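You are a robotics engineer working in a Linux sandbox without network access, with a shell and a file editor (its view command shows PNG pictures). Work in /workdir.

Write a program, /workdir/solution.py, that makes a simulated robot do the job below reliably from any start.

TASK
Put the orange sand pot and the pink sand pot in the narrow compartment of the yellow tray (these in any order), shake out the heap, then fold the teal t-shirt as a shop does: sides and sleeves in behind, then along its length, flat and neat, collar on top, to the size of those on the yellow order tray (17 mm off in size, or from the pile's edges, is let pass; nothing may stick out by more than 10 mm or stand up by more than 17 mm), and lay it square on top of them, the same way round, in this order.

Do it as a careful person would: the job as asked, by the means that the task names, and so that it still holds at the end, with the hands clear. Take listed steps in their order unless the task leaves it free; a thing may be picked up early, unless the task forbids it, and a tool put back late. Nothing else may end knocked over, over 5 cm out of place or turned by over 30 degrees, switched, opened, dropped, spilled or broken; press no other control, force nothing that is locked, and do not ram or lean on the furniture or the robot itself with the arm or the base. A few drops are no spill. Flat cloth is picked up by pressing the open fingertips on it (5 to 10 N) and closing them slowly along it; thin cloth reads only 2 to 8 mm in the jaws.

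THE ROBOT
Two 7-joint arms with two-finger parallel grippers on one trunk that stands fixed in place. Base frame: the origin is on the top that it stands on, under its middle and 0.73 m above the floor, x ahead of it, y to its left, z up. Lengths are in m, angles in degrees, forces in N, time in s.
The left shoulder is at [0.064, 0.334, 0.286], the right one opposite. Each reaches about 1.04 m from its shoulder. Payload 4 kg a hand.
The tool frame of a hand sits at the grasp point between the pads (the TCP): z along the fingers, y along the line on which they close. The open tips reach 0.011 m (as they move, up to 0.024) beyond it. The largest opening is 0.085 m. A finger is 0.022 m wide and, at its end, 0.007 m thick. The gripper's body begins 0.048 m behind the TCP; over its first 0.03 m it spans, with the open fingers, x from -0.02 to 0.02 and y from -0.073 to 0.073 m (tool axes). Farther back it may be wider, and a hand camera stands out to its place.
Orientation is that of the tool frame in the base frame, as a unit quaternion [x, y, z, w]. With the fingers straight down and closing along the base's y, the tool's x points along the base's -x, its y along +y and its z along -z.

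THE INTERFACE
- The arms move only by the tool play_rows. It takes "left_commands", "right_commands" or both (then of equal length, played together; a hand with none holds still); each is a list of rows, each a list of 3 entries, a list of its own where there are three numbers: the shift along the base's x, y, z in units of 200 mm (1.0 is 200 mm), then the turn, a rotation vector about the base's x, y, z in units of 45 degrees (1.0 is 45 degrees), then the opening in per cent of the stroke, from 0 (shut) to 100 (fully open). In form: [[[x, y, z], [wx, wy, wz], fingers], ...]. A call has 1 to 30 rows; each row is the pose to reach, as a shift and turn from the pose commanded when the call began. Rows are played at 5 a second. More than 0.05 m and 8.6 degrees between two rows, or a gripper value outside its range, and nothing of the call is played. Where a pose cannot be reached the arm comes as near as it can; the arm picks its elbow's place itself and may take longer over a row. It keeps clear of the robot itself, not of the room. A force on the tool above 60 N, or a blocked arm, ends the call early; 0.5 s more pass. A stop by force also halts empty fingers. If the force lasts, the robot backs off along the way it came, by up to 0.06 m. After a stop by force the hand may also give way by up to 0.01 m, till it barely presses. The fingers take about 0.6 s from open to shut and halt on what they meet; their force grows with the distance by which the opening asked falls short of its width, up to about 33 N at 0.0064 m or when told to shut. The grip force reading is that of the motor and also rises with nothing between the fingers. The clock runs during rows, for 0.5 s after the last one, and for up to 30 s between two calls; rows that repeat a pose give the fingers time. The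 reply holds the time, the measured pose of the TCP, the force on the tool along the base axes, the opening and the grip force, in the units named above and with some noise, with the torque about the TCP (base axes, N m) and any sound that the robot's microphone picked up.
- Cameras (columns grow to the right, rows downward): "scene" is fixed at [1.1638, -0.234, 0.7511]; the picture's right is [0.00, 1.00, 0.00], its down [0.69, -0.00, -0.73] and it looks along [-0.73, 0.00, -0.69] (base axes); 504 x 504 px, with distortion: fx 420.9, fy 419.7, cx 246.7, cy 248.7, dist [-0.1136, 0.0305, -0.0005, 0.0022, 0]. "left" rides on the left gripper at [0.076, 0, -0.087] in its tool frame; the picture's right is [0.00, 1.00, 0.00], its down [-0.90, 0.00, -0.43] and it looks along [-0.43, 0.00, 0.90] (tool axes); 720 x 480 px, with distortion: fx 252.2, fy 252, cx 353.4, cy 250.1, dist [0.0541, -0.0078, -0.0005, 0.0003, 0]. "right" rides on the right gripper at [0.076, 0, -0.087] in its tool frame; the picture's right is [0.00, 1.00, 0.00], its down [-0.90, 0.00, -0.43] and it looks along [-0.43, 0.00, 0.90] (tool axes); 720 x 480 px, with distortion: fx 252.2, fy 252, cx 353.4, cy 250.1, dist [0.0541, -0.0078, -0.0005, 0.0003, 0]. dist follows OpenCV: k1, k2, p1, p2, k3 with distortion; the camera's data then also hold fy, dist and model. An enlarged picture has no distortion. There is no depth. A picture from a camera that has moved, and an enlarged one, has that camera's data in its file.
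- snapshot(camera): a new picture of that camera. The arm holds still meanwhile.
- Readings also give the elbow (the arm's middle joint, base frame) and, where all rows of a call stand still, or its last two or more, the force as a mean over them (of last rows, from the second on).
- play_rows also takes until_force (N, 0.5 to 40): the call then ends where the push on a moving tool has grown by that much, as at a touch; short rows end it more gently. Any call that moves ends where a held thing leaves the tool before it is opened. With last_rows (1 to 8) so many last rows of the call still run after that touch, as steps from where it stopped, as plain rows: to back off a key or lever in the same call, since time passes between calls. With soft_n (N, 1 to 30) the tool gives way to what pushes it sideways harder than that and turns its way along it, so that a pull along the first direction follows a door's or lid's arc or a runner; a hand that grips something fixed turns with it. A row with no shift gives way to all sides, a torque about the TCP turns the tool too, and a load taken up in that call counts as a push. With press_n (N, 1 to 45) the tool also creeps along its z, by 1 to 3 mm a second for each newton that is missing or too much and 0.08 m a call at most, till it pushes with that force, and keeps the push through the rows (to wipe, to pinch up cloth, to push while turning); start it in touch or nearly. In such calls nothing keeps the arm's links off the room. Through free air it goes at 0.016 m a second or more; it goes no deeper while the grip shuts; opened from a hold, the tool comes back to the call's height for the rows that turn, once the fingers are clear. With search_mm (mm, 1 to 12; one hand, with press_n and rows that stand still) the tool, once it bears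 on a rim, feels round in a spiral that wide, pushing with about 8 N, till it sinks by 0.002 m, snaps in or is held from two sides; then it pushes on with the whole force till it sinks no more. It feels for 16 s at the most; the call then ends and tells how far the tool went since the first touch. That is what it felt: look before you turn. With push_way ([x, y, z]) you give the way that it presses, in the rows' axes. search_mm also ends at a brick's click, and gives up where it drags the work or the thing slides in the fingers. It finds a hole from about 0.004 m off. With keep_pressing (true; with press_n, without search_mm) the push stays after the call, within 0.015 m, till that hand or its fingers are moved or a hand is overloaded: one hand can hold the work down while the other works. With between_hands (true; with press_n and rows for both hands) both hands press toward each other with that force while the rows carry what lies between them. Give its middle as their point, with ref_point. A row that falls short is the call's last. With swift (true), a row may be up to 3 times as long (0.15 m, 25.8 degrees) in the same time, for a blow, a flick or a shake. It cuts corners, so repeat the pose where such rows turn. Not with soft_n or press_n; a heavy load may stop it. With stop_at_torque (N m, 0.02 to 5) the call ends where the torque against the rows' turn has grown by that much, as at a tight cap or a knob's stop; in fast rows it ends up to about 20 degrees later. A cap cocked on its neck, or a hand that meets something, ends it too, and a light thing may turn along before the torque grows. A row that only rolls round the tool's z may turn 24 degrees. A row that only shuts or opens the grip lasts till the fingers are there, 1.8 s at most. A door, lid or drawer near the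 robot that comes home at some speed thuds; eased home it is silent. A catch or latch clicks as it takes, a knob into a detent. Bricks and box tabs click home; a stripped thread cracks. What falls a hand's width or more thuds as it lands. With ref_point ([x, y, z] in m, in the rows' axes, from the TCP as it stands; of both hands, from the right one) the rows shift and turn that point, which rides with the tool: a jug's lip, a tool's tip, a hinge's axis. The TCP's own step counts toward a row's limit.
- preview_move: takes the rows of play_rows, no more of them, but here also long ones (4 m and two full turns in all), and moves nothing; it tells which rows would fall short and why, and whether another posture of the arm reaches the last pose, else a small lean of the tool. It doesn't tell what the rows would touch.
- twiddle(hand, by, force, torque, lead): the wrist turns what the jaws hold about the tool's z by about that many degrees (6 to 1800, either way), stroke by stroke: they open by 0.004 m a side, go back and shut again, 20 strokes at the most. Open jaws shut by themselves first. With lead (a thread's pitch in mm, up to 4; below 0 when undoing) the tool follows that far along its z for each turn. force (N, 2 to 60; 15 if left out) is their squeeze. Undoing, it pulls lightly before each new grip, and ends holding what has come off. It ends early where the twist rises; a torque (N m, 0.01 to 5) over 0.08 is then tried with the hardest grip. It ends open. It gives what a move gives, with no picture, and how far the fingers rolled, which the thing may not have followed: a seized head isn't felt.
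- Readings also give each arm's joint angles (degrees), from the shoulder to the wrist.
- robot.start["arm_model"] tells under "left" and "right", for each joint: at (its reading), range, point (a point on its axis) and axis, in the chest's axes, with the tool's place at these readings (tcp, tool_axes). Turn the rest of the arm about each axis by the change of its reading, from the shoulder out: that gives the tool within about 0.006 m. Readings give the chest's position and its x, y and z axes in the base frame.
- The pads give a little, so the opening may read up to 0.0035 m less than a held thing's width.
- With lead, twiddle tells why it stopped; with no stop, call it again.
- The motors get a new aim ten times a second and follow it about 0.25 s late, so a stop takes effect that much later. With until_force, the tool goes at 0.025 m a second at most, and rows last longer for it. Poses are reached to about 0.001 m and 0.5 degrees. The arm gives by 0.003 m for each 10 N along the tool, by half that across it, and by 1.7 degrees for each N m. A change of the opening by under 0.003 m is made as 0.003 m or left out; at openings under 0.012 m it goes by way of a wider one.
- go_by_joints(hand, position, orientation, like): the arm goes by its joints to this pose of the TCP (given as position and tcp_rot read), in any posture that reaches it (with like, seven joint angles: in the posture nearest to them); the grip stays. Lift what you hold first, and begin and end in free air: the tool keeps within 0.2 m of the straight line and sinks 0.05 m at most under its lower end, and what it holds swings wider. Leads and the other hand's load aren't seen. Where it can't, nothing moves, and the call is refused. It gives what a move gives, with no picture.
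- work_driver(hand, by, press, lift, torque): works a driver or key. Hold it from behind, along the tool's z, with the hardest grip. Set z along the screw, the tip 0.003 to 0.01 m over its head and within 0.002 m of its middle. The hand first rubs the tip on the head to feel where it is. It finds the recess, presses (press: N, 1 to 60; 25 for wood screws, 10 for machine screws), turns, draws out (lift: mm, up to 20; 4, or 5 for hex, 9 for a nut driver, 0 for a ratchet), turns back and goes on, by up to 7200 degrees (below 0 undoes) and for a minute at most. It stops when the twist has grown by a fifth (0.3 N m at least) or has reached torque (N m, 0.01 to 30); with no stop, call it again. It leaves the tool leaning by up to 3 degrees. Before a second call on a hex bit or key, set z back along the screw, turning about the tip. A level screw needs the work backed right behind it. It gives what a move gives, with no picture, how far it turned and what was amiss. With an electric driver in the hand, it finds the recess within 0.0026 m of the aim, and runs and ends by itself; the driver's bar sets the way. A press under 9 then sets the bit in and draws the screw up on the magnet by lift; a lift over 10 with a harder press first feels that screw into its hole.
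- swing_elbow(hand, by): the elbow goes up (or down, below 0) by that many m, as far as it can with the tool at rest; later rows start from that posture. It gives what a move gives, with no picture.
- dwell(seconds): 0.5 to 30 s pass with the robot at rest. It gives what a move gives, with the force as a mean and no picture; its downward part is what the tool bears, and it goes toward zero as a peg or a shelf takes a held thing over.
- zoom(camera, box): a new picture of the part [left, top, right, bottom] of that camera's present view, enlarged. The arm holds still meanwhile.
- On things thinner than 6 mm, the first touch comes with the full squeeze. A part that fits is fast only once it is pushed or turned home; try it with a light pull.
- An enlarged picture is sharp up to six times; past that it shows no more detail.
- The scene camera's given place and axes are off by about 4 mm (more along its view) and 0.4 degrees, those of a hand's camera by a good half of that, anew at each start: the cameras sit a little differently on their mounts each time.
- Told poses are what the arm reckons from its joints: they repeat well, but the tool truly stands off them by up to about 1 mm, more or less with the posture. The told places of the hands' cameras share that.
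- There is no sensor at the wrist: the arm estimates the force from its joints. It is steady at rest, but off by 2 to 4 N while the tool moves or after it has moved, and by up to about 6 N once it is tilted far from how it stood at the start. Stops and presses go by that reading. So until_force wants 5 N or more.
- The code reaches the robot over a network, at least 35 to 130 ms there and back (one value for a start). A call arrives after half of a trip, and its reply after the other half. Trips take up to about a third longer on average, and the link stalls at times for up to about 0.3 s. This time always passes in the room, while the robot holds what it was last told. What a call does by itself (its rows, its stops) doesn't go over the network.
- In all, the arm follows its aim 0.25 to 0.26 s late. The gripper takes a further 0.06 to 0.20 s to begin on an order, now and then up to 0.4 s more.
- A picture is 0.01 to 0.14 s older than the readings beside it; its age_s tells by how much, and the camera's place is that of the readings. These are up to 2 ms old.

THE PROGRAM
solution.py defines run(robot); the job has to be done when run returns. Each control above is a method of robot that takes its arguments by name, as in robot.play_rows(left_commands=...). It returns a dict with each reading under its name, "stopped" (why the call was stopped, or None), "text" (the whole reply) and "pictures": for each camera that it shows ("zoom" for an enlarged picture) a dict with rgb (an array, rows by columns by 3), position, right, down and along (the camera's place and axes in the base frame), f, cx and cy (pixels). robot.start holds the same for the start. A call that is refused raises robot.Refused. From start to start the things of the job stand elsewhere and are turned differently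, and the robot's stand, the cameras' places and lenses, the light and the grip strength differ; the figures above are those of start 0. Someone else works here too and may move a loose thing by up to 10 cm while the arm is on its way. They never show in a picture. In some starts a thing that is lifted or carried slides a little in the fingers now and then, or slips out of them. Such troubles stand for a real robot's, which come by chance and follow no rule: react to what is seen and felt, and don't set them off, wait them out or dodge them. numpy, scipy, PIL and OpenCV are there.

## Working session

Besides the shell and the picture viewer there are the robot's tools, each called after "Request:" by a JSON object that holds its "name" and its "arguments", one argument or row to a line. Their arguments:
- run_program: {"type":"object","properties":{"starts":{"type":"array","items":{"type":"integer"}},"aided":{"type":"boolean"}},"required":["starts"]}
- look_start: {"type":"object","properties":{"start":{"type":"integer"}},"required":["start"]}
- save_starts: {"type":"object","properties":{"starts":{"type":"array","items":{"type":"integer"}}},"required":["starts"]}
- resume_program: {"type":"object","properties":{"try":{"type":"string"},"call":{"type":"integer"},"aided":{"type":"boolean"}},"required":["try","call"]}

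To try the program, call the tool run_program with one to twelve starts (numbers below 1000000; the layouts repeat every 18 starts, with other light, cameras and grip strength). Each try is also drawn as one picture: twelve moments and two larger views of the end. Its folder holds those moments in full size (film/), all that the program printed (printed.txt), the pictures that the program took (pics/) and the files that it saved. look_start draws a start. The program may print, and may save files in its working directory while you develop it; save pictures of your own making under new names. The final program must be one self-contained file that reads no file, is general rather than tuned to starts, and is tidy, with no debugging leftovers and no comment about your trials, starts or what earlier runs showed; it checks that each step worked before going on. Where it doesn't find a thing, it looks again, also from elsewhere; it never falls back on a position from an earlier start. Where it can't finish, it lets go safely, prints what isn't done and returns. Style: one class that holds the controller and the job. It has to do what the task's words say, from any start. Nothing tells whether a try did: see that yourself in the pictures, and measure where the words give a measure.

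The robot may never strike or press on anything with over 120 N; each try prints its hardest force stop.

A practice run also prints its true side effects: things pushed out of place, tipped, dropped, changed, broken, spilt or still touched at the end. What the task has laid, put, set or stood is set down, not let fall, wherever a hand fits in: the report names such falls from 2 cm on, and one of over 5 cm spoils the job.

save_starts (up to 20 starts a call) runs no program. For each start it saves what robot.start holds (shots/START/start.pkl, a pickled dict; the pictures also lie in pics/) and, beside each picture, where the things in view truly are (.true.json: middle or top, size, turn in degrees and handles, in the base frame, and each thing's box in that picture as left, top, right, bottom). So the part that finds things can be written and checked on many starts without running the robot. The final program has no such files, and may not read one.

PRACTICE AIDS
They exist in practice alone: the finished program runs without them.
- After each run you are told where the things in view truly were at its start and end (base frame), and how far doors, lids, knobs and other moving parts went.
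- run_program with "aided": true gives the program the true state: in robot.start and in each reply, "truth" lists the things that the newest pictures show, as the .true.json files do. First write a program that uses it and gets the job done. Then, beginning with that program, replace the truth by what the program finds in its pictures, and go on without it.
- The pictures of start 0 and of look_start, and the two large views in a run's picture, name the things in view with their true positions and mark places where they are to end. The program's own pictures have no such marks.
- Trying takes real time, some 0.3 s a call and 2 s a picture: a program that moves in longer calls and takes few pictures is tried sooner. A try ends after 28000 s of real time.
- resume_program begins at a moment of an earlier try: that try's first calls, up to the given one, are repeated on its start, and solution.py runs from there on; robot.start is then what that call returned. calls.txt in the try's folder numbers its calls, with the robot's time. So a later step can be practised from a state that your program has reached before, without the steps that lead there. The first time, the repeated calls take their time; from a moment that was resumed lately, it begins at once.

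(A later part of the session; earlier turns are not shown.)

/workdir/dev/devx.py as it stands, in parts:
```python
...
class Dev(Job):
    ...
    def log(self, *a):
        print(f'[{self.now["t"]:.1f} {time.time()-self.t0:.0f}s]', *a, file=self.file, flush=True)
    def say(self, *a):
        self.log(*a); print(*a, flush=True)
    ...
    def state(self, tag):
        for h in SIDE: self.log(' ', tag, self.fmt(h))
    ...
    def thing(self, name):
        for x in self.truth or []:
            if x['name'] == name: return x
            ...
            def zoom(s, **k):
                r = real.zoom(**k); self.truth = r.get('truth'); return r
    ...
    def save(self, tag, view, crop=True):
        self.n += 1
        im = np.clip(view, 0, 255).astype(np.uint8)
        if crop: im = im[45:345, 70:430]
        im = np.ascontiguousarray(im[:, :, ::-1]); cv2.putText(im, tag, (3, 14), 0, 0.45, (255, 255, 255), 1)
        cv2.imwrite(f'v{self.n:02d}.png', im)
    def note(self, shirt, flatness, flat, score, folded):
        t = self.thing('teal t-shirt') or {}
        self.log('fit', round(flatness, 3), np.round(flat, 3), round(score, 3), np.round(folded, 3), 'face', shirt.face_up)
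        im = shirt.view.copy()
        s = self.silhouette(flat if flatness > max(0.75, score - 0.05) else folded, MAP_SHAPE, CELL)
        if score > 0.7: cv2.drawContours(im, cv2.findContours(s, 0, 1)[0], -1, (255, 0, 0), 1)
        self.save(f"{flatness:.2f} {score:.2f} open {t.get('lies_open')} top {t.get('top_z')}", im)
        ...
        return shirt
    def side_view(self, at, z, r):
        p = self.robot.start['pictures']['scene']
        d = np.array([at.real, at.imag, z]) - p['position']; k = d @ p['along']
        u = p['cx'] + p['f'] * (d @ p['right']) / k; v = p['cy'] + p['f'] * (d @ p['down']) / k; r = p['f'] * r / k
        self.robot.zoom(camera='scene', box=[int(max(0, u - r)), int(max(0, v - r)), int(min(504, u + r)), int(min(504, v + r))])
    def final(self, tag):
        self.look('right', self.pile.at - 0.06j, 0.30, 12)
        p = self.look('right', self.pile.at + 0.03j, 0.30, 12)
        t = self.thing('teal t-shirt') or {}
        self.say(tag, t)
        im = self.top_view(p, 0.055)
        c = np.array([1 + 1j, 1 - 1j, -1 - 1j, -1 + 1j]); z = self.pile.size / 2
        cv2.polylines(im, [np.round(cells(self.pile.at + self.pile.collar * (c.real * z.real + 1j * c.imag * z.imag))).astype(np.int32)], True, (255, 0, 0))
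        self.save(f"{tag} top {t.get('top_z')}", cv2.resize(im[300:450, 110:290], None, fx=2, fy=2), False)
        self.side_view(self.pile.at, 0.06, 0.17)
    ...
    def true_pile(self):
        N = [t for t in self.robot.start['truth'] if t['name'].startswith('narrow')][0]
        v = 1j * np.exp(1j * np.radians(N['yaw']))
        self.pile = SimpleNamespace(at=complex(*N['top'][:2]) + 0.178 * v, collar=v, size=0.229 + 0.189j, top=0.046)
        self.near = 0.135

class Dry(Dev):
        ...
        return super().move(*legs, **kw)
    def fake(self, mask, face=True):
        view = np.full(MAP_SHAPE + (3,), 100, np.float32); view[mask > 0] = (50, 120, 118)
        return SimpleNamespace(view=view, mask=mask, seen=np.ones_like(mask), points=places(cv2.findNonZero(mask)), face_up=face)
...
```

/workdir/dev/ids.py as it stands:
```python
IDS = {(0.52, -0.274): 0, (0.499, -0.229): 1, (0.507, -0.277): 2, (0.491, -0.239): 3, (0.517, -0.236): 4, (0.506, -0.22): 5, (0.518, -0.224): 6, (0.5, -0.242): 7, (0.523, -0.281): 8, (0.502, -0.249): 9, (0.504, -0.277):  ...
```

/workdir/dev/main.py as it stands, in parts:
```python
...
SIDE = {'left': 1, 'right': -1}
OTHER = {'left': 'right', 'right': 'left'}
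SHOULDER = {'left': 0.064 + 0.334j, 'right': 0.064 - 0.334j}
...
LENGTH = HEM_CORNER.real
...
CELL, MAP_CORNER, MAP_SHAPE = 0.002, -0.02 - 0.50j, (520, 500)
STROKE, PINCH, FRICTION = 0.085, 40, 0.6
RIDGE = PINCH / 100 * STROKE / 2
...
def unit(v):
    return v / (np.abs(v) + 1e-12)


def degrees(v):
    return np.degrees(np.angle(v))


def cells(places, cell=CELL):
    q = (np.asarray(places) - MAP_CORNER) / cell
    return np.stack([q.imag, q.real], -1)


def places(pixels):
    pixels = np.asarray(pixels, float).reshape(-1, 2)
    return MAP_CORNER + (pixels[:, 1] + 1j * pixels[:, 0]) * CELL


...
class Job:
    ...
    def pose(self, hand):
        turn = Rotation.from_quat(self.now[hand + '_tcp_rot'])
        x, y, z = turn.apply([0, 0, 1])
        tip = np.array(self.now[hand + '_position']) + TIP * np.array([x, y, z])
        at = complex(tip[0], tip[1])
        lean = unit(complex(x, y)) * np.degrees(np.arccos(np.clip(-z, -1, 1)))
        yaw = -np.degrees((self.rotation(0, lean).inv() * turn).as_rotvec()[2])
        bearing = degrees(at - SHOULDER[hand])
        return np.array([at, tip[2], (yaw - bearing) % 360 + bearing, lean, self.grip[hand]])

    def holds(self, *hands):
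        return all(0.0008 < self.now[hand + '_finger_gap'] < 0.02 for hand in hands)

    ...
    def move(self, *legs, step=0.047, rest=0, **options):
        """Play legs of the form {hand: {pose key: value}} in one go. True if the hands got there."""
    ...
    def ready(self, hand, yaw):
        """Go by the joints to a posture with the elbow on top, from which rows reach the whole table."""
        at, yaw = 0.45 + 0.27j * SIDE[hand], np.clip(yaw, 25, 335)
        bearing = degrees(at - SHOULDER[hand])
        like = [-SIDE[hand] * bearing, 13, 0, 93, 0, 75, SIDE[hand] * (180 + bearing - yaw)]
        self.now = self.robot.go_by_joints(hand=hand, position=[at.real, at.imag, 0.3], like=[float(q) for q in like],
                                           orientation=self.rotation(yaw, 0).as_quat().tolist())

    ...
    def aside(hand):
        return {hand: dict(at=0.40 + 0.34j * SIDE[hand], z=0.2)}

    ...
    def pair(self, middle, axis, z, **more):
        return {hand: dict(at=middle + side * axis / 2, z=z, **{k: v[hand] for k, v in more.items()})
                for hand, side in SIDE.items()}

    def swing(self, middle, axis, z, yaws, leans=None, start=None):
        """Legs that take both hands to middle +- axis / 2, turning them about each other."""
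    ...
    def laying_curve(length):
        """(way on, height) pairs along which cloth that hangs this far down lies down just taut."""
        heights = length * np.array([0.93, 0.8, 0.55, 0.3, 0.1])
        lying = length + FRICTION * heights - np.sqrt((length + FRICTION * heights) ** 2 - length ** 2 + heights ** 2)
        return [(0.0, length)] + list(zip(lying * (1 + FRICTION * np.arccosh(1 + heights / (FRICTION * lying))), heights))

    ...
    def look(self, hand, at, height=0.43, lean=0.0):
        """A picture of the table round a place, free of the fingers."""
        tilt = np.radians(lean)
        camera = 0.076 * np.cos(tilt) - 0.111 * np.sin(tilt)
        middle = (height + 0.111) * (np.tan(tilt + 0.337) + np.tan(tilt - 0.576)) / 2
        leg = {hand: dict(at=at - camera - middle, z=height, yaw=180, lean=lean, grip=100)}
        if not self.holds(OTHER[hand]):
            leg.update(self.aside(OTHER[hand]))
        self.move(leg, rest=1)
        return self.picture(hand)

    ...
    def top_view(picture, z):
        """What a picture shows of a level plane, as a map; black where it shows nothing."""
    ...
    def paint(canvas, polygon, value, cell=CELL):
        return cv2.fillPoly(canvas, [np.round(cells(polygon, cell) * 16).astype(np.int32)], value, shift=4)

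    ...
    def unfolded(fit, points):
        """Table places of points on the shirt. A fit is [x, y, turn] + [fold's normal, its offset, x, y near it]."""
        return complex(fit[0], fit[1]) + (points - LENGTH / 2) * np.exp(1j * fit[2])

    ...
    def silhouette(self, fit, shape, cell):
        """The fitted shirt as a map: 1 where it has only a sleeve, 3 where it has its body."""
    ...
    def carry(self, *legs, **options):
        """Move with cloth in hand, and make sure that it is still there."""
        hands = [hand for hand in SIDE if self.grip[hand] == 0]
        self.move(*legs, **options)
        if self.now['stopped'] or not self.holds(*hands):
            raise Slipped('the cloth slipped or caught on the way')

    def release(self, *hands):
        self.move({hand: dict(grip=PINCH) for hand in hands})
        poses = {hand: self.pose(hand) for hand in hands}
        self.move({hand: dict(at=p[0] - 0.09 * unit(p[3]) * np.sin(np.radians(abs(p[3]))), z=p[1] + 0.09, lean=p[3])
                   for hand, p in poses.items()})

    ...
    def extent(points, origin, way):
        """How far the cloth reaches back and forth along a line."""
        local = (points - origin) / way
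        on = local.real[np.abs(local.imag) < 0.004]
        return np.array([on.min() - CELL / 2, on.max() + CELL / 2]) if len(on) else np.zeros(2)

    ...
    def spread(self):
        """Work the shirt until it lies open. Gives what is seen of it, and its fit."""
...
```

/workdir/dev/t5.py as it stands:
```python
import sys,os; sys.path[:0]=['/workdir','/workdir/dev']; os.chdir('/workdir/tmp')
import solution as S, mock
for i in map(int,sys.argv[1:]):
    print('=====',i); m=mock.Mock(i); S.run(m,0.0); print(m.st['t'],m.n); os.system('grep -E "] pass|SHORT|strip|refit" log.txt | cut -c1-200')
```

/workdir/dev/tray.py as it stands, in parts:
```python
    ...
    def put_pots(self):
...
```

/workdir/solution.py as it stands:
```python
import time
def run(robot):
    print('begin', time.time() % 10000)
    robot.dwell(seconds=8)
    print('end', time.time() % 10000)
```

View /tmp/m.png

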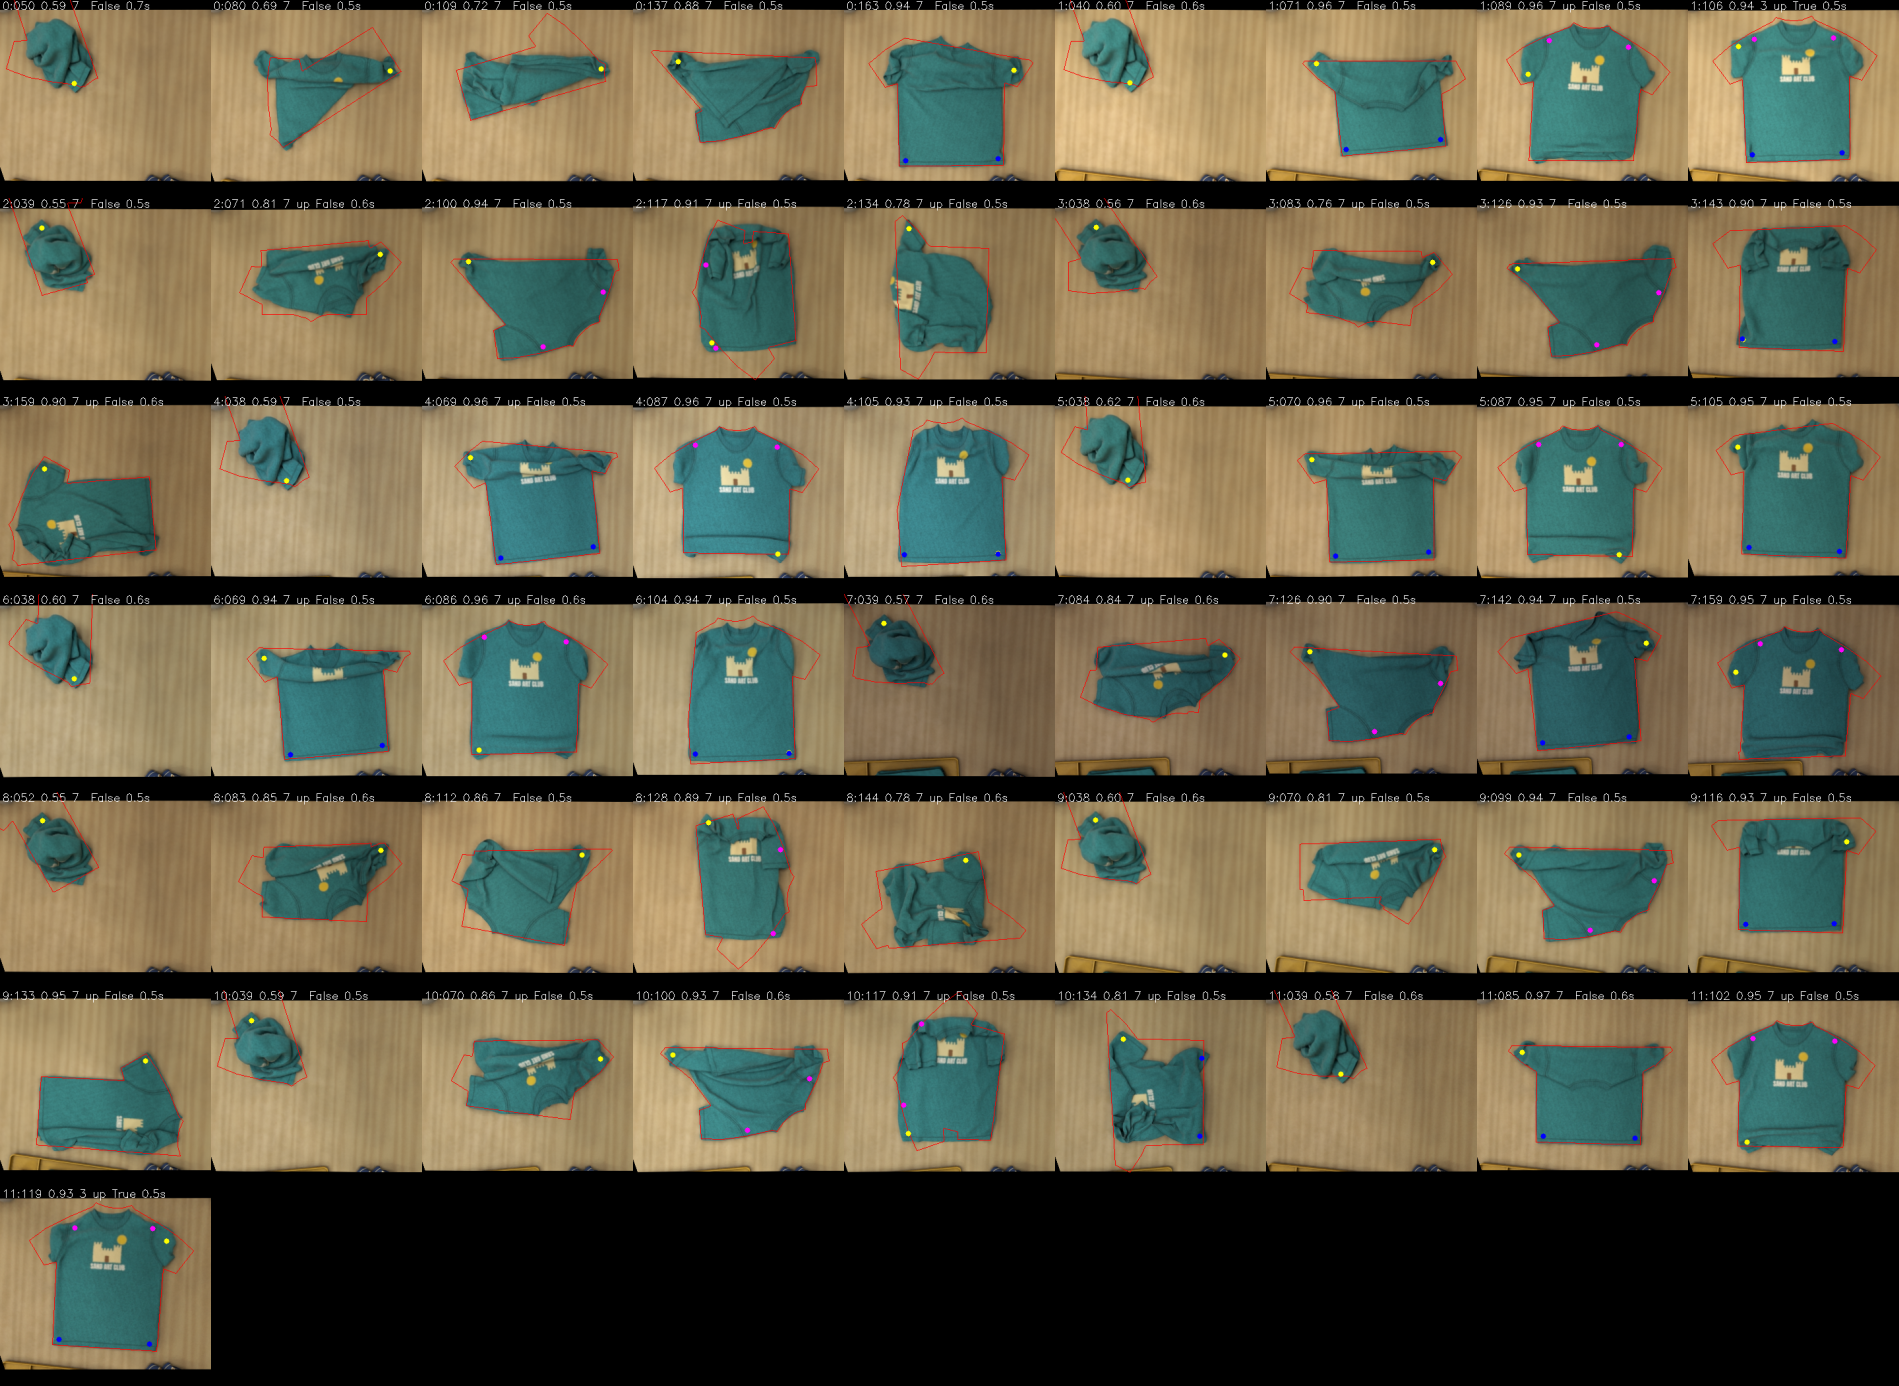

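```bash
cd /workdir/dev; cat > fold2.py <<'E'

    # ---------------------------------------------------------------- folding

    def fold_sides(self, shirt, fit):
        """Hang the shirt from one side's fold line, and lay it down to and fro, collar to the left.

        The far side goes down first, the middle on top of it, and the near side trails under.
        """
        down, half = np.exp(1j * fit[2]), self.pile.size.imag / 2
        line = self.unfolded(fit, LENGTH / 2 + 1j * (half - 0.012))
        ends = line + down * (self.extent(shirt.points, line, down) + [0.024, -0.02] + 1j * np.array([0.012, 0.008]))
        yaw = degrees(1j * down) % 180 + 90
        self.pinch({hand: dict(at=at, yaw=yaw, inward=side * down) for (hand, side), at in zip(SIDE.items(), ends)})
        axis = 1j * (abs(ends[0] - ends[1]) + 0.008)
        edge = STRIP_TOP - 0.045j - axis / 2 + half
        self.carry(*self.swing(edge, axis, 0.36, {hand: yaw + degrees(-1j / down) for hand in SIDE}), rest=1)
        self.state('hung')

        def path(hand):
            width = 2 * half - self.V['narrow'][hand == 'right']
            turn = edge + SIDE[hand] * axis / 2 - RIDGE - width
            return [dict(at=turn + on, z=z, lean=lean) for on, z, lean in (
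                (0.12, 0.33, 0), (0.01, 0.25, 0), (-0.06, width + 0.01, 0), (0, width, 0),
                (width - 0.065, 0.05, -10), (width - 0.012, 0.035, -20), (width, 0.01, -20))]
        self.carry(*[dict(zip(SIDE, leg)) for leg in zip(*map(path, SIDE))], step=0.035)
        self.state('sides')
        self.release(*SIDE)

    def see_strip(self, at):
        """The shirt with its sides in: the middle of its collar end, the way down, its length and widths."""
        strip = self.see_shirt(at=at, z=0.012)
        top, down = strip.points.mean(), -1j
        for _ in range(3):
            along = ((strip.points - top) / down).real
            top, length = top + down * (along.min() - CELL / 2), np.ptp(along) + CELL
            depths = np.arange(0.045, length - 0.02, 0.01)
            edges = np.array([self.extent(strip.points, top + depth * down, 1j * down) for depth in depths])
            slope, offset = np.polyfit(depths, edges.mean(1), 1)
            top, down = top + 1j * down * offset, down * unit(1 + 1j * slope)
        strip.top, strip.down, strip.length, strip.widths = top, down, length, np.ptp(edges, axis=1)
        self.note_strip(strip)
        return strip

    def pinch_across(self, strip, depth, opening=PINCH):
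        """Pinch both long edges at a depth below the collar. Gives the hands' middle, and the line between them."""
        across, line = 1j * strip.down, strip.top + depth * strip.down
        right, left = line + across * (self.extent(strip.points, line, across) + [0.02, -0.02])
        self.pinch({'left': dict(at=left, yaw=degrees(across) + 180, inward=-across),
                    'right': dict(at=right, yaw=degrees(across) + 360, inward=across)}, 0.004, opening)
        return (left + right) / 2, left - right + 0.004 * across

    def turn_hem_under(self, strip, depth, opening):
        """Turn the last few centimetres under, so that the sides never hang free and spring open."""
        middle, axis = self.pinch_across(strip, strip.length - depth, opening)
        free = depth - opening / 100 * STROKE / 2
        self.carry(*[self.pair(middle + on * strip.down, axis, z, lean=dict.fromkeys(SIDE, -tilt * strip.down))
                     for on, z, tilt in ((-0.02, free + 0.02, 0), (-0.005, 0.8 * free, 8), (free - 0.01, 0.026, 20), (free + 0.005, 0.012, 20))], step=0.02)
        self.state('hem under')
        self.side_view(middle, 0.03, 0.16)
        self.release(*SIDE)

    def fold_length(self, strip):
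        """Turn the part between the fold line and the tucked hem over like a page."""
        depth = self.pile.size.real + 0.008
        middle, axis = self.pinch_across(strip, depth)
        if self.V['cross'] == 'X1':
            hang = strip.length - depth - RIDGE
            path = [(-0.02, 0.06), (-0.05, hang + 0.005)] + [(on - 0.03, z) for on, z in self.laying_curve(hang)[1:-1]] + [(hang - 0.022, 0.036), (hang - 0.01, 0.016)]
            self.carry(*[self.pair(middle + on * strip.down, axis, z) for on, z in path])
        else:
            radius = strip.length - depth - RIDGE - 0.01
            arc = radius * (1 - self.V['rho'] * np.exp(-1j * np.radians([25, 55, 90, 120]))) + 0.015j
            path = list(arc) + [2 * radius + on + 1j * z for on, z in ((-0.01, 0.055), (0.023, 0.036), (0.035, 0.016))]
            legs = [self.pair(middle + p.real * strip.down, axis, p.imag) for p in path]
            self.carry(*legs[:3], step=0.03)
            self.side_view(middle + radius * strip.down, 0.05, 0.18)
            self.carry(*legs[3:], step=0.03)
        self.state('folded')
        self.release(*SIDE)

    def lay_on_pile(self, pack):
        """Carry the pack by its open end, and lay it on the pile from its fold on."""
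        depth = self.V['depth']
        middle, axis = self.pinch_across(pack, depth, self.V['carry'])
        length = pack.length - depth - self.V['carry'] / 100 * STROKE / 2
        self.carry(*[self.pair(middle + (length - on) * pack.down, axis, z + 0.01) for on, z in self.laying_curve(length)[::-2]],
                   self.pair(middle + length * pack.down, axis, self.pile.top + length + 0.03), step=0.04)
        self.side_view(middle + length * pack.down, 0.13, 0.18)
        turn = -self.pile.collar / pack.down
        centre = pack.top + pack.down * pack.length / 2
        end = self.pile.at + (middle - centre) * turn - self.pile.collar * self.V['carry'] / 100 * STROKE / 2
        self.lay(end, self.pile.collar, axis * turn, length, level=self.pile.top + 0.005,
                 yaw={'left': degrees(self.pile.collar) + 90, 'right': degrees(self.pile.collar) + 270},
                 lean={'left': 0, 'right': self.V['rlean']})

    def fold(self, shirt, fit):
        self.fold_sides(shirt, fit)
        strip = self.see_strip(STRIP_TOP - 0.22j)
        self.side_view(strip.top + strip.down * 0.22, 0.01, 0.24)
        whole, depth, opening = strip.length, self.V['d1'], self.V['g1']
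        if self.V['cross'] != 'X1':
            for attempt in range(2):
                self.turn_hem_under(strip, depth + 0.02 * attempt, opening)
                strip = self.see_strip(STRIP_TOP - 0.22j)
                if strip.length < whole - 0.03:
                    break
        self.fold_length(strip)
        self.see_tray()
        pack = self.see_strip(STRIP_TOP - 0.44j)
        self.side_view(pack.top + pack.down * 0.11, 0.02, 0.16)
        self.lay_on_pile(pack)
E
python3 - <<'E'
s=open('/workdir/dev/main.py').read()
s=s.replace("STROKE, PINCH,","STRIP_TOP = 0.39 + 0.30j\nSTROKE, PINCH,")
open('/workdir/dev/main.py','w').write(s)
s=open('/workdir/dev/devx.py').read()
i=s.index("    def note(self"); j=s.index("    def side_view")
s=s[:i]+'''    def colour(self, view):
        return view * self.wood.get('right', 1)
    def note(self, shirt, score, fit):
        t = self.thing('teal t-shirt') or {}
        self.log('fit', round(score, 3), np.round(fit, 3).tolist(), 'face', shirt.printed is not None)
        im = np.ascontiguousarray(self.colour(shirt.view))
        if score > 0.7: cv2.drawContours(im, cv2.findContours(self.silhouette(fit, MAP_SHAPE, CELL), 0, 1)[0], -1, (255, 0, 0), 1)
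        self.save(f"{score:.2f} open {t.get('lies_open')} top {t.get('top_z')}", im)
    def note_strip(self, s):
        t = self.thing('teal t-shirt') or {}
        self.log('strip', np.round(s.top, 3), round(degrees(s.down), 1), 'len', round(s.length, 3), 'widths', np.round(s.widths[::3], 3).tolist())
        self.save(f"L {s.length:.3f} W {s.widths.min():.3f}-{s.widths.max():.3f} top {t.get('top_z')}", self.colour(s.view))
    def tip_spot(self, shirt, tip):
        spot = super().tip_spot(shirt, tip)
        im = np.ascontiguousarray(self.colour(shirt.view)); cv2.circle(im, tuple(cells(spot['at']).astype(int).tolist()), 4, (255, 0, 0), -1)
        self.save('tip', im)
        return spot
    def pinch(self, spots, *a):
        self.log('pinch', {h: np.round(s['at'], 3).item() for h, s in spots.items()}, a)
        super().pinch(spots, *a)
    def hang_and_lay(self, shirt, fit, edge):
        self.log('pass', edge)
        return super().hang_and_lay(shirt, fit, edge)
    def lay(self, end, way, axis, length, **k):
        if length > 0.35: self.side_view(0.4, 0.25, 0.27)
        super().lay(end, way, axis, length, **k)
'''+s[j:]
s=s.replace("im = self.top_view(p, 0.055)","im = np.ascontiguousarray(self.colour(self.top_view(p, 0.06)))")
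s=s.replace("        self.say(tag, t)\n","        self.log(tag, t)\n")
s=s.replace("        self.near = 0.135\n","        self.tray = SimpleNamespace(near=0.564, at=self.pile.at - 0.04j)\n")
s=s.replace("        self.robot.zoom(camera='scene', box=[int(max(0, u - r)), int(max(0, v - r)), int(min(504, u + r)), int(min(504, v + r))])",
"        try: self.robot.zoom(camera='scene', box=[int(max(0, u - r)), int(max(0, v - r)), int(min(504, u + r)), int(min(504, v + r))])\n        except self.robot.Refused: pass")
i=s.index("    def fake(self"); 
s=s[:i]+'''    def fake(self, mask, printed=0j):
        mask = (mask > 0).astype(np.uint8)
        view = np.full(MAP_SHAPE + (3,), 100, np.float32); view[mask > 0] = (50, 120, 118)
        return SimpleNamespace(view=view, mask=mask, seen=np.ones_like(mask), points=places(cv2.findNonZero(mask)), printed=np.array([printed]))
    def see_shirt(self, hand='right', at=0.36 + 0j, z=0):
        self.look(hand, at)
        return self.queue.pop(0)
    def see_tray(self): self.look('right', self.tray.at - 0.05, 0.40, 10)
    def side_view(self, *a): pass
    def script(self, k):
        Z = lambda: np.zeros(MAP_SHAPE, np.uint8)
        h = np.array([.35 - .11j, .31 - .08j, .28 - .12j, .24 - .08j, .15 - .13j, .16 - .23j, .28 - .24j, .3 - .16j])
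        heap = self.fake(self.paint(Z(), h if k % 2 else 0.487 - 0.322j - h, 1))
        bundle = lambda s: self.fake(self.paint(Z(), np.array([.37 + .27j * s, .43, .39 - .22j * s, .33 - .1j * s]), 1))
        ss = self.fake(self.silhouette([.335, 0, 0 , np.pi, 0, .25, 0], MAP_SHAPE, CELL))
        P = k % 4 == 1
        if P: ss.printed = None
        flat = lambda P, y=0: self.fake(self.silhouette([.335, y, np.pi if P else 0], MAP_SHAPE, CELL), 0.4 if P else 0.28)
        box = lambda a, b: self.fake(self.paint(Z(), np.array([.297 + 1j * a, .483 + 1j * a, .483 + 1j * b, .297 + 1j * b]), 1))
        self.queue = [heap, bundle(1), ss, flat(P, -0.035), box(.3, -.137)] + ([] if self.V['cross'] == 'X1' else [box(.27, -.105)]) + [box(-.04, -.265)]

def variant(me):
    i = ORDER.index(me) if me in ORDER else me % 12
    d1, g1, rho = [(0.065, 65, 0.9), (0.085, 55, 0.9), (0.065, 65, 0.7), (0.085, 55, 0.9), (0.065, 65, 0.9), (0, 0, 0),
                   (0.085, 55, 0.7), (0.075, 80, 0.9), (0.065, 65, 0.9), (0.085, 40, 0.9), (0, 0, 0), (0.075, 60, 0.8)][i]
    return dict(rounds=5, hem=[-0.005, 0.01][i % 2], open=0.019, quick=i % 4 != 3, narrow=(0.03, 0.044), cross='X3' if d1 else 'X1',
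                d1=d1, g1=g1, rho=rho, depth=[0.046, 0.052][i % 3 == 1], carry=[40, 58][i % 3 == 1], rlean=14 + 14j)
ORDER = [0, 1, 4, 5, 6, 11, 14, 16, 2, 3, 7, 8]
'''
open('/workdir/dev/devx.py','w').write(s)
E
cat > real.py <<'E'

def run(robot):
    import traceback
    s = Dev(robot)
    me = IDS[tuple(s.thing('orange sand pot')['centre'][:2])]
    s.V = variant(me); s.log(me, s.V)
    try:
        s.ready('right', 180); s.ready('left', 90)
        s.put_pots(); s.log('POTS DONE', s.tray, s.pile)
        shirt, fit = s.spread(); s.log('SPREAD DONE')
        s.fold(shirt, fit); s.log('PILE DONE')
        s.final('laid')
    except Exception:
        s.say(traceback.format_exc()[-300:])
    s.say('done')
E
cat > dry.py <<'E'

def run(robot, floor=0.125):
    s = Dry(robot); s.floor = floor
    me = IDS[tuple(s.thing('orange sand pot')['centre'][:2])]
    s.V = variant(me); s.log(me, s.V)
    s.true_pile(); s.script(me)
    s.ready('right',180); s.ready('left',90)
    shirt, fit = s.spread()
    s.fold(shirt, fit)
    s.say('done')
E
cat main.py tray.py fold2.py ids.py devx.py dry.py > ../solution.py; python3 t5.py 0 1 4 5 6 7 11
```

```text
===== 0
  !! 33 ['lay', 'carry'] {'wall': (array([0.092, 0.104, 0.459]), array([0.05, 0.41, 0.7 ]), array([0.09, 0.1 , 0.77]))}
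  !! 34 ['lay', 'carry'] {'wall': (array([0.115, 0.104, 0.444]), array([0.05, 0.41, 0.7 ]), array([0.11, 0.1 , 0.75]))}
  !! 60 ['see_shirt', 'look'] {'arms': (0.015, (20, 23), array([0.43, 0.1 , 0.27]), array([ 0.36, -0.04,  0.39]))}
  !! 64 ['pinch', 'pinch'] {'arms': (0.022, (13, 15), array([0.47, 0.03, 0.23]), array([0.32, 0.03, 0.23]))}
  !! 72 ['see_tray', 'look'] {'arms': (0.018, (16, 27), array([ 0.46, -0.13,  0.24]), array([ 0.36, -0.21,  0.27]))}
  !! 83 ['lay', 'carry'] {'arms': (-0.001, (18, 27), array([ 0.73, -0.24,  0.3 ]), array([ 0.63, -0.29,  0.35]))}
  !! 84 ['lay', 'carry'] {'arms': (-0.002, (18, 27), array([ 0.74, -0.22,  0.29]), array([ 0.63, -0.27,  0.33]))}
  !! 85 ['lay', 'release'] {'arms': (0.018, (19, 17), array([ 0.8 , -0.05,  0.15]), array([ 0.68, -0.08,  0.16]))}
  !! 86 ['lay', 'release'] {'arms': (0.013, (17, 27), array([ 0.75, -0.03,  0.24]), array([ 0.66, -0.1 ,  0.25]))}
done
[43.2 1s] pass hem
[83.0 2s] strip (0.391+0.301j) -90.0 len 0.438 widths [0.188, 0.188, 0.188, 0.188, 0.188, 0.188, 0.188, 0.188, 0.188, 0.188, 0.188, 0.188, 0.188]
[99.2 2s] strip (0.391+0.271j) -90.0 len 0.376 widths [0.188, 0.188, 0.188, 0.188, 0.188, 0.188, 0.188, 0.188, 0.188, 0.188, 0.188]
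[118.6 2s] strip (0.391-0.039j) -90.0 len 0.226 widths [0.188, 0.188, 0.188, 0.188, 0.188, 0.188]
134.80000000000004 87
===== 1
  !! 53 ['pinch', 'pinch'] {'arms': (0.025, (13, 15), array([ 0.47, -0.05,  0.23]), array([ 0.32, -0.05,  0.23]))}
  !! 60 ['see_shirt', 'look'] {'arms': (0.015, (20, 23), array([0.43, 0.1 , 0.27]), array([ 0.36, -0.05,  0.39]))}
  !! 64 ['pinch', 'pinch'] {'arms': (0.022, (13, 15), array([0.47, 0.03, 0.23]), array([0.32, 0.03, 0.23]))}
  !! 83 ['lay', 'carry'] {'q7right': (array([ 0.621, -0.292,  0.248]), -175), 'arms': (0.021, (18, 27), array([ 0.71, -0.25,  0.3 ]), array([ 0.6 , -0.31,  0.33]))}
  !! 84 ['lay', 'carry'] {'q7right': (array([ 0.625, -0.255,  0.223]), -171), 'arms': (0.022, (18, 27), array([ 0.71, -0.23,  0.29]), array([ 0.6 , -0.29,  0.32]))}
done
[42.4 1s] pass hem
[82.2 1s] strip (0.391+0.301j) -90.0 len 0.438 widths [0.188, 0.188, 0.188, 0.188, 0.188, 0.188, 0.188, 0.188, 0.188, 0.188, 0.188, 0.188, 0.188]
[98.8 2s] strip (0.391+0.271j) -90.0 len 0.376 widths [0.188, 0.188, 0.188, 0.188, 0.188, 0.188, 0.188, 0.188, 0.188, 0.188, 0.188]
[118.0 2s] strip (0.391-0.039j) -90.0 len 0.226 widths [0.188, 0.188, 0.188, 0.188, 0.188, 0.188]
133.80000000000004 87
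===== 4
  !! 33 ['lay', 'carry'] {'wall': (array([0.092, 0.104, 0.459]), array([0.05, 0.41, 0.7 ]), array([0.09, 0.1 , 0.77]))}
  !! 34 ['lay', 'carry'] {'wall': (array([0.115, 0.104, 0.444]), array([0.05, 0.41, 0.7 ]), array([0.11, 0.1 , 0.75]))}
  !! 60 ['see_shirt', 'look'] {'arms': (0.015, (20, 23), array([0.43, 0.1 , 0.27]), array([ 0.36, -0.04,  0.39]))}
  !! 64 ['pinch', 'pinch'] {'arms': (0.022, (13, 15), array([0.47, 0.03, 0.23]), array([0.32, 0.03, 0.23]))}
  !! 72 ['see_tray', 'look'] {'arms': (0.023, (16, 27), array([ 0.46, -0.13,  0.24]), array([ 0.36, -0.21,  0.27]))}
  !! 83 ['lay', 'carry'] {'q7right': (array([ 0.659, -0.289,  0.262]), -177)}
  !! 84 ['lay', 'carry'] {'q7right': (array([ 0.652, -0.148,  0.184]), -169)}
done
[43.2 1s] pass hem
[83.0 2s] strip (0.391+0.301j) -90.0 len 0.438 widths [0.188, 0.188, 0.188, 0.188, 0.188, 0.188, 0.188, 0.188, 0.188, 0.188, 0.188, 0.188, 0.188]
[99.2 2s] strip (0.391+0.271j) -90.0 len 0.376 widths [0.188, 0.188, 0.188, 0.188, 0.188, 0.188, 0.188, 0.188, 0.188, 0.188, 0.188]
[118.4 2s] strip (0.391-0.039j) -90.0 len 0.226 widths [0.188, 0.188, 0.188, 0.188, 0.188, 0.188]
134.60000000000005 87
===== 5
  !! 53 ['pinch', 'pinch'] {'arms': (0.025, (13, 15), array([ 0.47, -0.05,  0.23]), array([ 0.32, -0.05,  0.23]))}
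  !! 60 ['see_shirt', 'look'] {'arms': (0.015, (20, 23), array([0.43, 0.1 , 0.27]), array([ 0.36, -0.05,  0.39]))}
  !! 64 ['pinch', 'pinch'] {'arms': (0.022, (13, 15), array([0.47, 0.03, 0.23]), array([0.32, 0.03, 0.23]))}
  !! 72 ['see_tray', 'look'] {'arms': (0.022, (16, 27), array([ 0.46, -0.13,  0.24]), array([ 0.36, -0.21,  0.27]))}
  !! 83 ['lay', 'carry'] {'q7right': (array([ 0.646, -0.286,  0.262]), -176), 'arms': (0.02, (18, 27), array([ 0.73, -0.23,  0.3 ]), array([ 0.62, -0.31,  0.35]))}
  !! 84 ['lay', 'carry'] {'q7right': (array([ 0.653, -0.213,  0.225]), -168), 'arms': (0.02, (18, 27), array([ 0.74, -0.22,  0.3 ]), array([ 0.63, -0.29,  0.33]))}
done
[41.0 1s] pass hem
[79.6 1s] strip (0.391+0.301j) -90.0 len 0.438 widths [0.188, 0.188, 0.188, 0.188, 0.188, 0.188, 0.188, 0.188, 0.188, 0.188, 0.188, 0.188, 0.188]
[95.6 2s] strip (0.391+0.271j) -90.0 len 0.376 widths [0.188, 0.188, 0.188, 0.188, 0.188, 0.188, 0.188, 0.188, 0.188, 0.188, 0.188]
[114.4 2s] strip (0.391-0.039j) -90.0 len 0.226 widths [0.188, 0.188, 0.188, 0.188, 0.188, 0.188]
129.99999999999997 87
===== 6
  !! 33 ['lay', 'carry'] {'wall': (array([0.092, 0.104, 0.459]), array([0.05, 0.41, 0.7 ]), array([0.09, 0.1 , 0.77]))}
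  !! 34 ['lay', 'carry'] {'wall': (array([0.115, 0.104, 0.444]), array([0.05, 0.41, 0.7 ]), array([0.11, 0.1 , 0.75]))}
  !! 60 ['see_shirt', 'look'] {'arms': (0.015, (20, 23), array([0.43, 0.1 , 0.27]), array([ 0.36, -0.04,  0.39]))}
  !! 64 ['pinch', 'pinch'] {'arms': (0.022, (13, 15), array([0.47, 0.03, 0.23]), array([0.32, 0.03, 0.23]))}
  !! 72 ['see_tray', 'look'] {'arms': (0.017, (16, 27), array([ 0.46, -0.13,  0.24]), array([ 0.36, -0.21,  0.27]))}
  !! 83 ['lay', 'carry'] {'q7right': (array([ 0.69 , -0.278,  0.248]), -177), 'arms': (0.022, (18, 27), array([ 0.73, -0.21,  0.29]), array([ 0.63, -0.29,  0.33]))}
  !! 84 ['lay', 'carry'] {'q7right': (array([ 0.69 , -0.166,  0.193]), -169), 'arms': (0.022, (18, 27), array([ 0.77, -0.2 ,  0.28]), array([ 0.67, -0.28,  0.32]))}
done
[43.2 1s] pass hem
[83.0 1s] strip (0.391+0.301j) -90.0 len 0.438 widths [0.188, 0.188, 0.188, 0.188, 0.188, 0.188, 0.188, 0.188, 0.188, 0.188, 0.188, 0.188, 0.188]
[99.2 2s] strip (0.391+0.271j) -90.0 len 0.376 widths [0.188, 0.188, 0.188, 0.188, 0.188, 0.188, 0.188, 0.188, 0.188, 0.188, 0.188]
[118.6 2s] strip (0.391-0.039j) -90.0 len 0.226 widths [0.188, 0.188, 0.188, 0.188, 0.188, 0.188]
134.80000000000007 87
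===== 7
  !! 33 ['lay', 'carry'] {'wall': (array([0.092, 0.104, 0.459]), array([0.05, 0.41, 0.7 ]), array([0.09, 0.1 , 0.77]))}
  !! 34 ['lay', 'carry'] {'wall': (array([0.115, 0.104, 0.444]), array([0.05, 0.41, 0.7 ]), array([0.11, 0.1 , 0.75]))}
  !! 53 ['pinch', 'pinch'] {'arms': (0.021, (13, 15), array([0.47, 0.06, 0.23]), array([0.32, 0.06, 0.23]))}
  !! 57 ['fold_length', 'carry'] {'arms': (0.006, (12, 15), array([0.47, 0.11, 0.3 ]), array([0.31, 0.11, 0.3 ]))}
  !! 71 ['lay', 'carry'] {'q7right': (array([ 0.61 , -0.303,  0.248]), -178)}
  !! 72 ['lay', 'carry'] {'q7right': (array([ 0.605, -0.169,  0.174]), -169)}
done
[42.4 1s] pass hem
[82.2 1s] strip (0.391+0.301j) -90.0 len 0.438 widths [0.188, 0.188, 0.188, 0.188, 0.188, 0.188, 0.188, 0.188, 0.188, 0.188, 0.188, 0.188, 0.188]
[100.8 2s] strip (0.391-0.039j) -90.0 len 0.226 widths [0.188, 0.188, 0.188, 0.188, 0.188, 0.188]
116.60000000000004 75
===== 11
  !! 33 ['lay', 'carry'] {'wall': (array([0.092, 0.111, 0.459]), array([0.05, 0.41, 0.7 ]), array([0.09, 0.11, 0.77]))}
  !! 34 ['lay', 'carry'] {'wall': (array([0.148, 0.111, 0.429]), array([0.04, 0.4 , 0.7 ]), array([0.15, 0.11, 0.74]))}
  !! 53 ['pinch', 'pinch'] {'arms': (0.021, (13, 15), array([0.47, 0.06, 0.23]), array([0.32, 0.06, 0.23]))}
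  !! 57 ['fold_length', 'carry'] {'arms': (0.006, (12, 15), array([0.47, 0.11, 0.3 ]), array([0.31, 0.11, 0.3 ]))}
  !! 71 ['lay', 'carry'] {'q7right': (array([ 0.628, -0.294,  0.262]), -176), 'arms': (0.021, (18, 27), array([ 0.72, -0.24,  0.31]), array([ 0.61, -0.32,  0.35]))}
  !! 72 ['lay', 'carry'] {'q7right': (array([ 0.632, -0.257,  0.237]), -172), 'arms': (0.021, (18, 27), array([ 0.72, -0.23,  0.3 ]), array([ 0.61, -0.3 ,  0.33]))}
done
[42.4 1s] pass hem
[82.2 1s] strip (0.391+0.301j) -90.0 len 0.438 widths [0.188, 0.188, 0.188, 0.188, 0.188, 0.188, 0.188, 0.188, 0.188, 0.188, 0.188, 0.188, 0.188]
[101.0 2s] strip (0.391-0.039j) -90.0 len 0.226 widths [0.188, 0.188, 0.188, 0.188, 0.188, 0.188]
117.00000000000003 75
```

```bash
cd /workdir/dev; python3 - <<'E'
s=open('main.py').read()
def rep(a,b):
    global s
    assert a in s,a
    s=s.replace(a,b)
rep('''        leg = {hand: dict(at=at - camera - middle, z=height, yaw=180, lean=lean, grip=100)}
        if not self.holds(OTHER[hand]):
            leg.update(self.aside(OTHER[hand]))
        self.move(leg, rest=1)
''','''        if not self.holds(OTHER[hand]):
            self.move(self.aside(OTHER[hand]))
        self.move({hand: dict(at=at - camera - middle, z=height, yaw=180, lean=lean, grip=100)}, rest=1)
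''')
rep('''        bearing = degrees(at - SHOULDER[hand])
        return np.array([at, z, np.clip(pose[2].real, bearing + 9, bearing + 351), leans[np.argmax(fine)], pose[4]])''',
'''        least = np.argmax(fine)
        bearing = degrees(wrist[least])
        return np.array([at, z, np.clip(pose[2].real, bearing + 10, bearing + 350), leans[least], pose[4]])''')
open('main.py','w').write(s)
s=open('fold2.py').read()
rep("length, level=self.pile.top + 0.005,","length, slip=0.012, clear=0.015, level=self.pile.top + 0.005,")
open('fold2.py','w').write(s)
s=open('devx.py').read()
rep("rlean=14 + 14j","rlean=18 + 17j")
open('devx.py','w').write(s)
E
cat main.py tray.py fold2.py ids.py devx.py dry.py > ../solution.py; python3 t5.py 0 1 4 6 7 2 8 | grep -v -E "strip|wall|pass"; grep -E " (l|r) \(" ../tmp/log.txt | tail -12 | cut -c1-100
```

```text
===== 0
  !! 69 ['pinch', 'pinch'] {'arms': (0.022, (13, 15), array([0.47, 0.03, 0.23]), array([0.32, 0.03, 0.23]))}
  !! 90 ['lay', 'carry'] {'arms': (0.006, (18, 27), array([ 0.74, -0.22,  0.3 ]), array([ 0.63, -0.27,  0.33]))}
  !! 91 ['lay', 'carry'] {'arms': (0.007, (18, 27), array([ 0.75, -0.2 ,  0.29]), array([ 0.63, -0.25,  0.32]))}
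done
147.80000000000004 94
===== 1
  !! 57 ['pinch', 'pinch'] {'arms': (0.025, (13, 15), array([ 0.47, -0.05,  0.23]), array([ 0.32, -0.05,  0.23]))}
  !! 69 ['pinch', 'pinch'] {'arms': (0.022, (13, 15), array([0.47, 0.03, 0.23]), array([0.32, 0.03, 0.23]))}
  !! 90 ['lay', 'carry'] {'q7right': (array([ 0.534, -0.262,  0.241]), -168)}
done
147.00000000000003 94
===== 4
  !! 69 ['pinch', 'pinch'] {'arms': (0.022, (13, 15), array([0.47, 0.03, 0.23]), array([0.32, 0.03, 0.23]))}
  !! 90 ['lay', 'carry'] {'q7right': (array([ 0.571, -0.263,  0.254]), -168)}
done
147.60000000000005 94
===== 6
  !! 69 ['pinch', 'pinch'] {'arms': (0.022, (13, 15), array([0.47, 0.03, 0.23]), array([0.32, 0.03, 0.23]))}
  !! 90 ['lay', 'carry'] {'q7right': (array([ 0.595, -0.252,  0.241]), -168)}
done
147.60000000000005 94
===== 7
  !! 57 ['pinch', 'pinch'] {'arms': (0.021, (13, 15), array([0.47, 0.06, 0.23]), array([0.32, 0.06, 0.23]))}
  !! 61 ['fold_length', 'carry'] {'arms': (0.006, (12, 15), array([0.47, 0.11, 0.3 ]), array([0.31, 0.11, 0.3 ]))}
  !! 77 ['lay', 'carry'] {'q7right': (array([ 0.524, -0.27 ,  0.241]), -168)}
done
126.00000000000003 81
===== 2
  !! 69 ['pinch', 'pinch'] {'arms': (0.022, (13, 15), array([0.47, 0.03, 0.23]), array([0.32, 0.03, 0.23]))}
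  !! 90 ['lay', 'carry'] {'q7right': (array([ 0.568, -0.242,  0.254]), -168), 'arms': (0.02, (18, 27), array([ 0.74, -0.2 ,  0.3 ]), array([ 0.63, -0.27,  0.33]))}
  !! 91 ['lay', 'carry'] {'arms': (0.023, (18, 27), array([ 0.75, -0.18,  0.29]), array([ 0.63, -0.24,  0.32]))}
done
147.80000000000004 94
===== 8
  !! 69 ['pinch', 'pinch'] {'arms': (0.022, (13, 15), array([0.47, 0.03, 0.23]), array([0.32, 0.03, 0.23]))}
  !! 90 ['lay', 'carry'] {'q7right': (array([ 0.58 , -0.281,  0.254]), -168)}
done
143.59999999999997 94
[133.8 2s]      move l (0.465,-0.085,0.0090) yaw 180 lean (0,0) gap 0.004 F [0.0, 0.0, 0.0] q [39, 4
[133.8 2s]      move r (0.317,-0.085,0.0090) yaw 360 lean (0,0) gap 0.004 F [0.0, 0.0, 0.0] q [11, 2
[136.4 2s]      move l (0.467,-0.248,0.2390) yaw 180 lean (5,-8) gap 0.004 F [0.0, 0.0, 0.0] q [39, 
[136.4 2s]      move r (0.315,-0.248,0.2390) yaw 360 lean (0,0) gap 0.004 F [0.0, 0.0, 0.0] q [11, 2
[139.0 2s]      move l (0.827,-0.278,0.2290) yaw 183 lean (44,-35) gap 0.004 F [0.0, 0.0, 0.0] q [39
[139.0 2s]      move r (0.676,-0.286,0.2290) yaw 345 lean (18,17) gap 0.004 F [0.0, 0.0, 0.0] q [11,
[141.6 2s]      move l (0.817,-0.080,0.0570) yaw 183 lean (24,-13) gap 0.004 F [0.0, 0.0, 0.0] q [39
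[141.6 2s]      move r (0.665,-0.088,0.0570) yaw 363 lean (18,17) gap 0.004 F [0.0, 0.0, 0.0] q [11,
[142.4 2s]      move l (0.817,-0.080,0.0570) yaw 183 lean (24,-13) gap 0.033999999999999996 F [0.0, 
[142.4 2s]      move r (0.665,-0.088,0.0570) yaw 363 lean (18,17) gap 0.033999999999999996 F [0.0, 0
[143.6 2s]      move l (0.781,-0.061,0.1470) yaw 183 lean (24,-13) gap 0.033999999999999996 F [0.0, 
[143.6 2s]      move r (0.638,-0.114,0.1470) yaw 363 lean (18,17) gap 0.033999999999999996 F [0.0, 0
```

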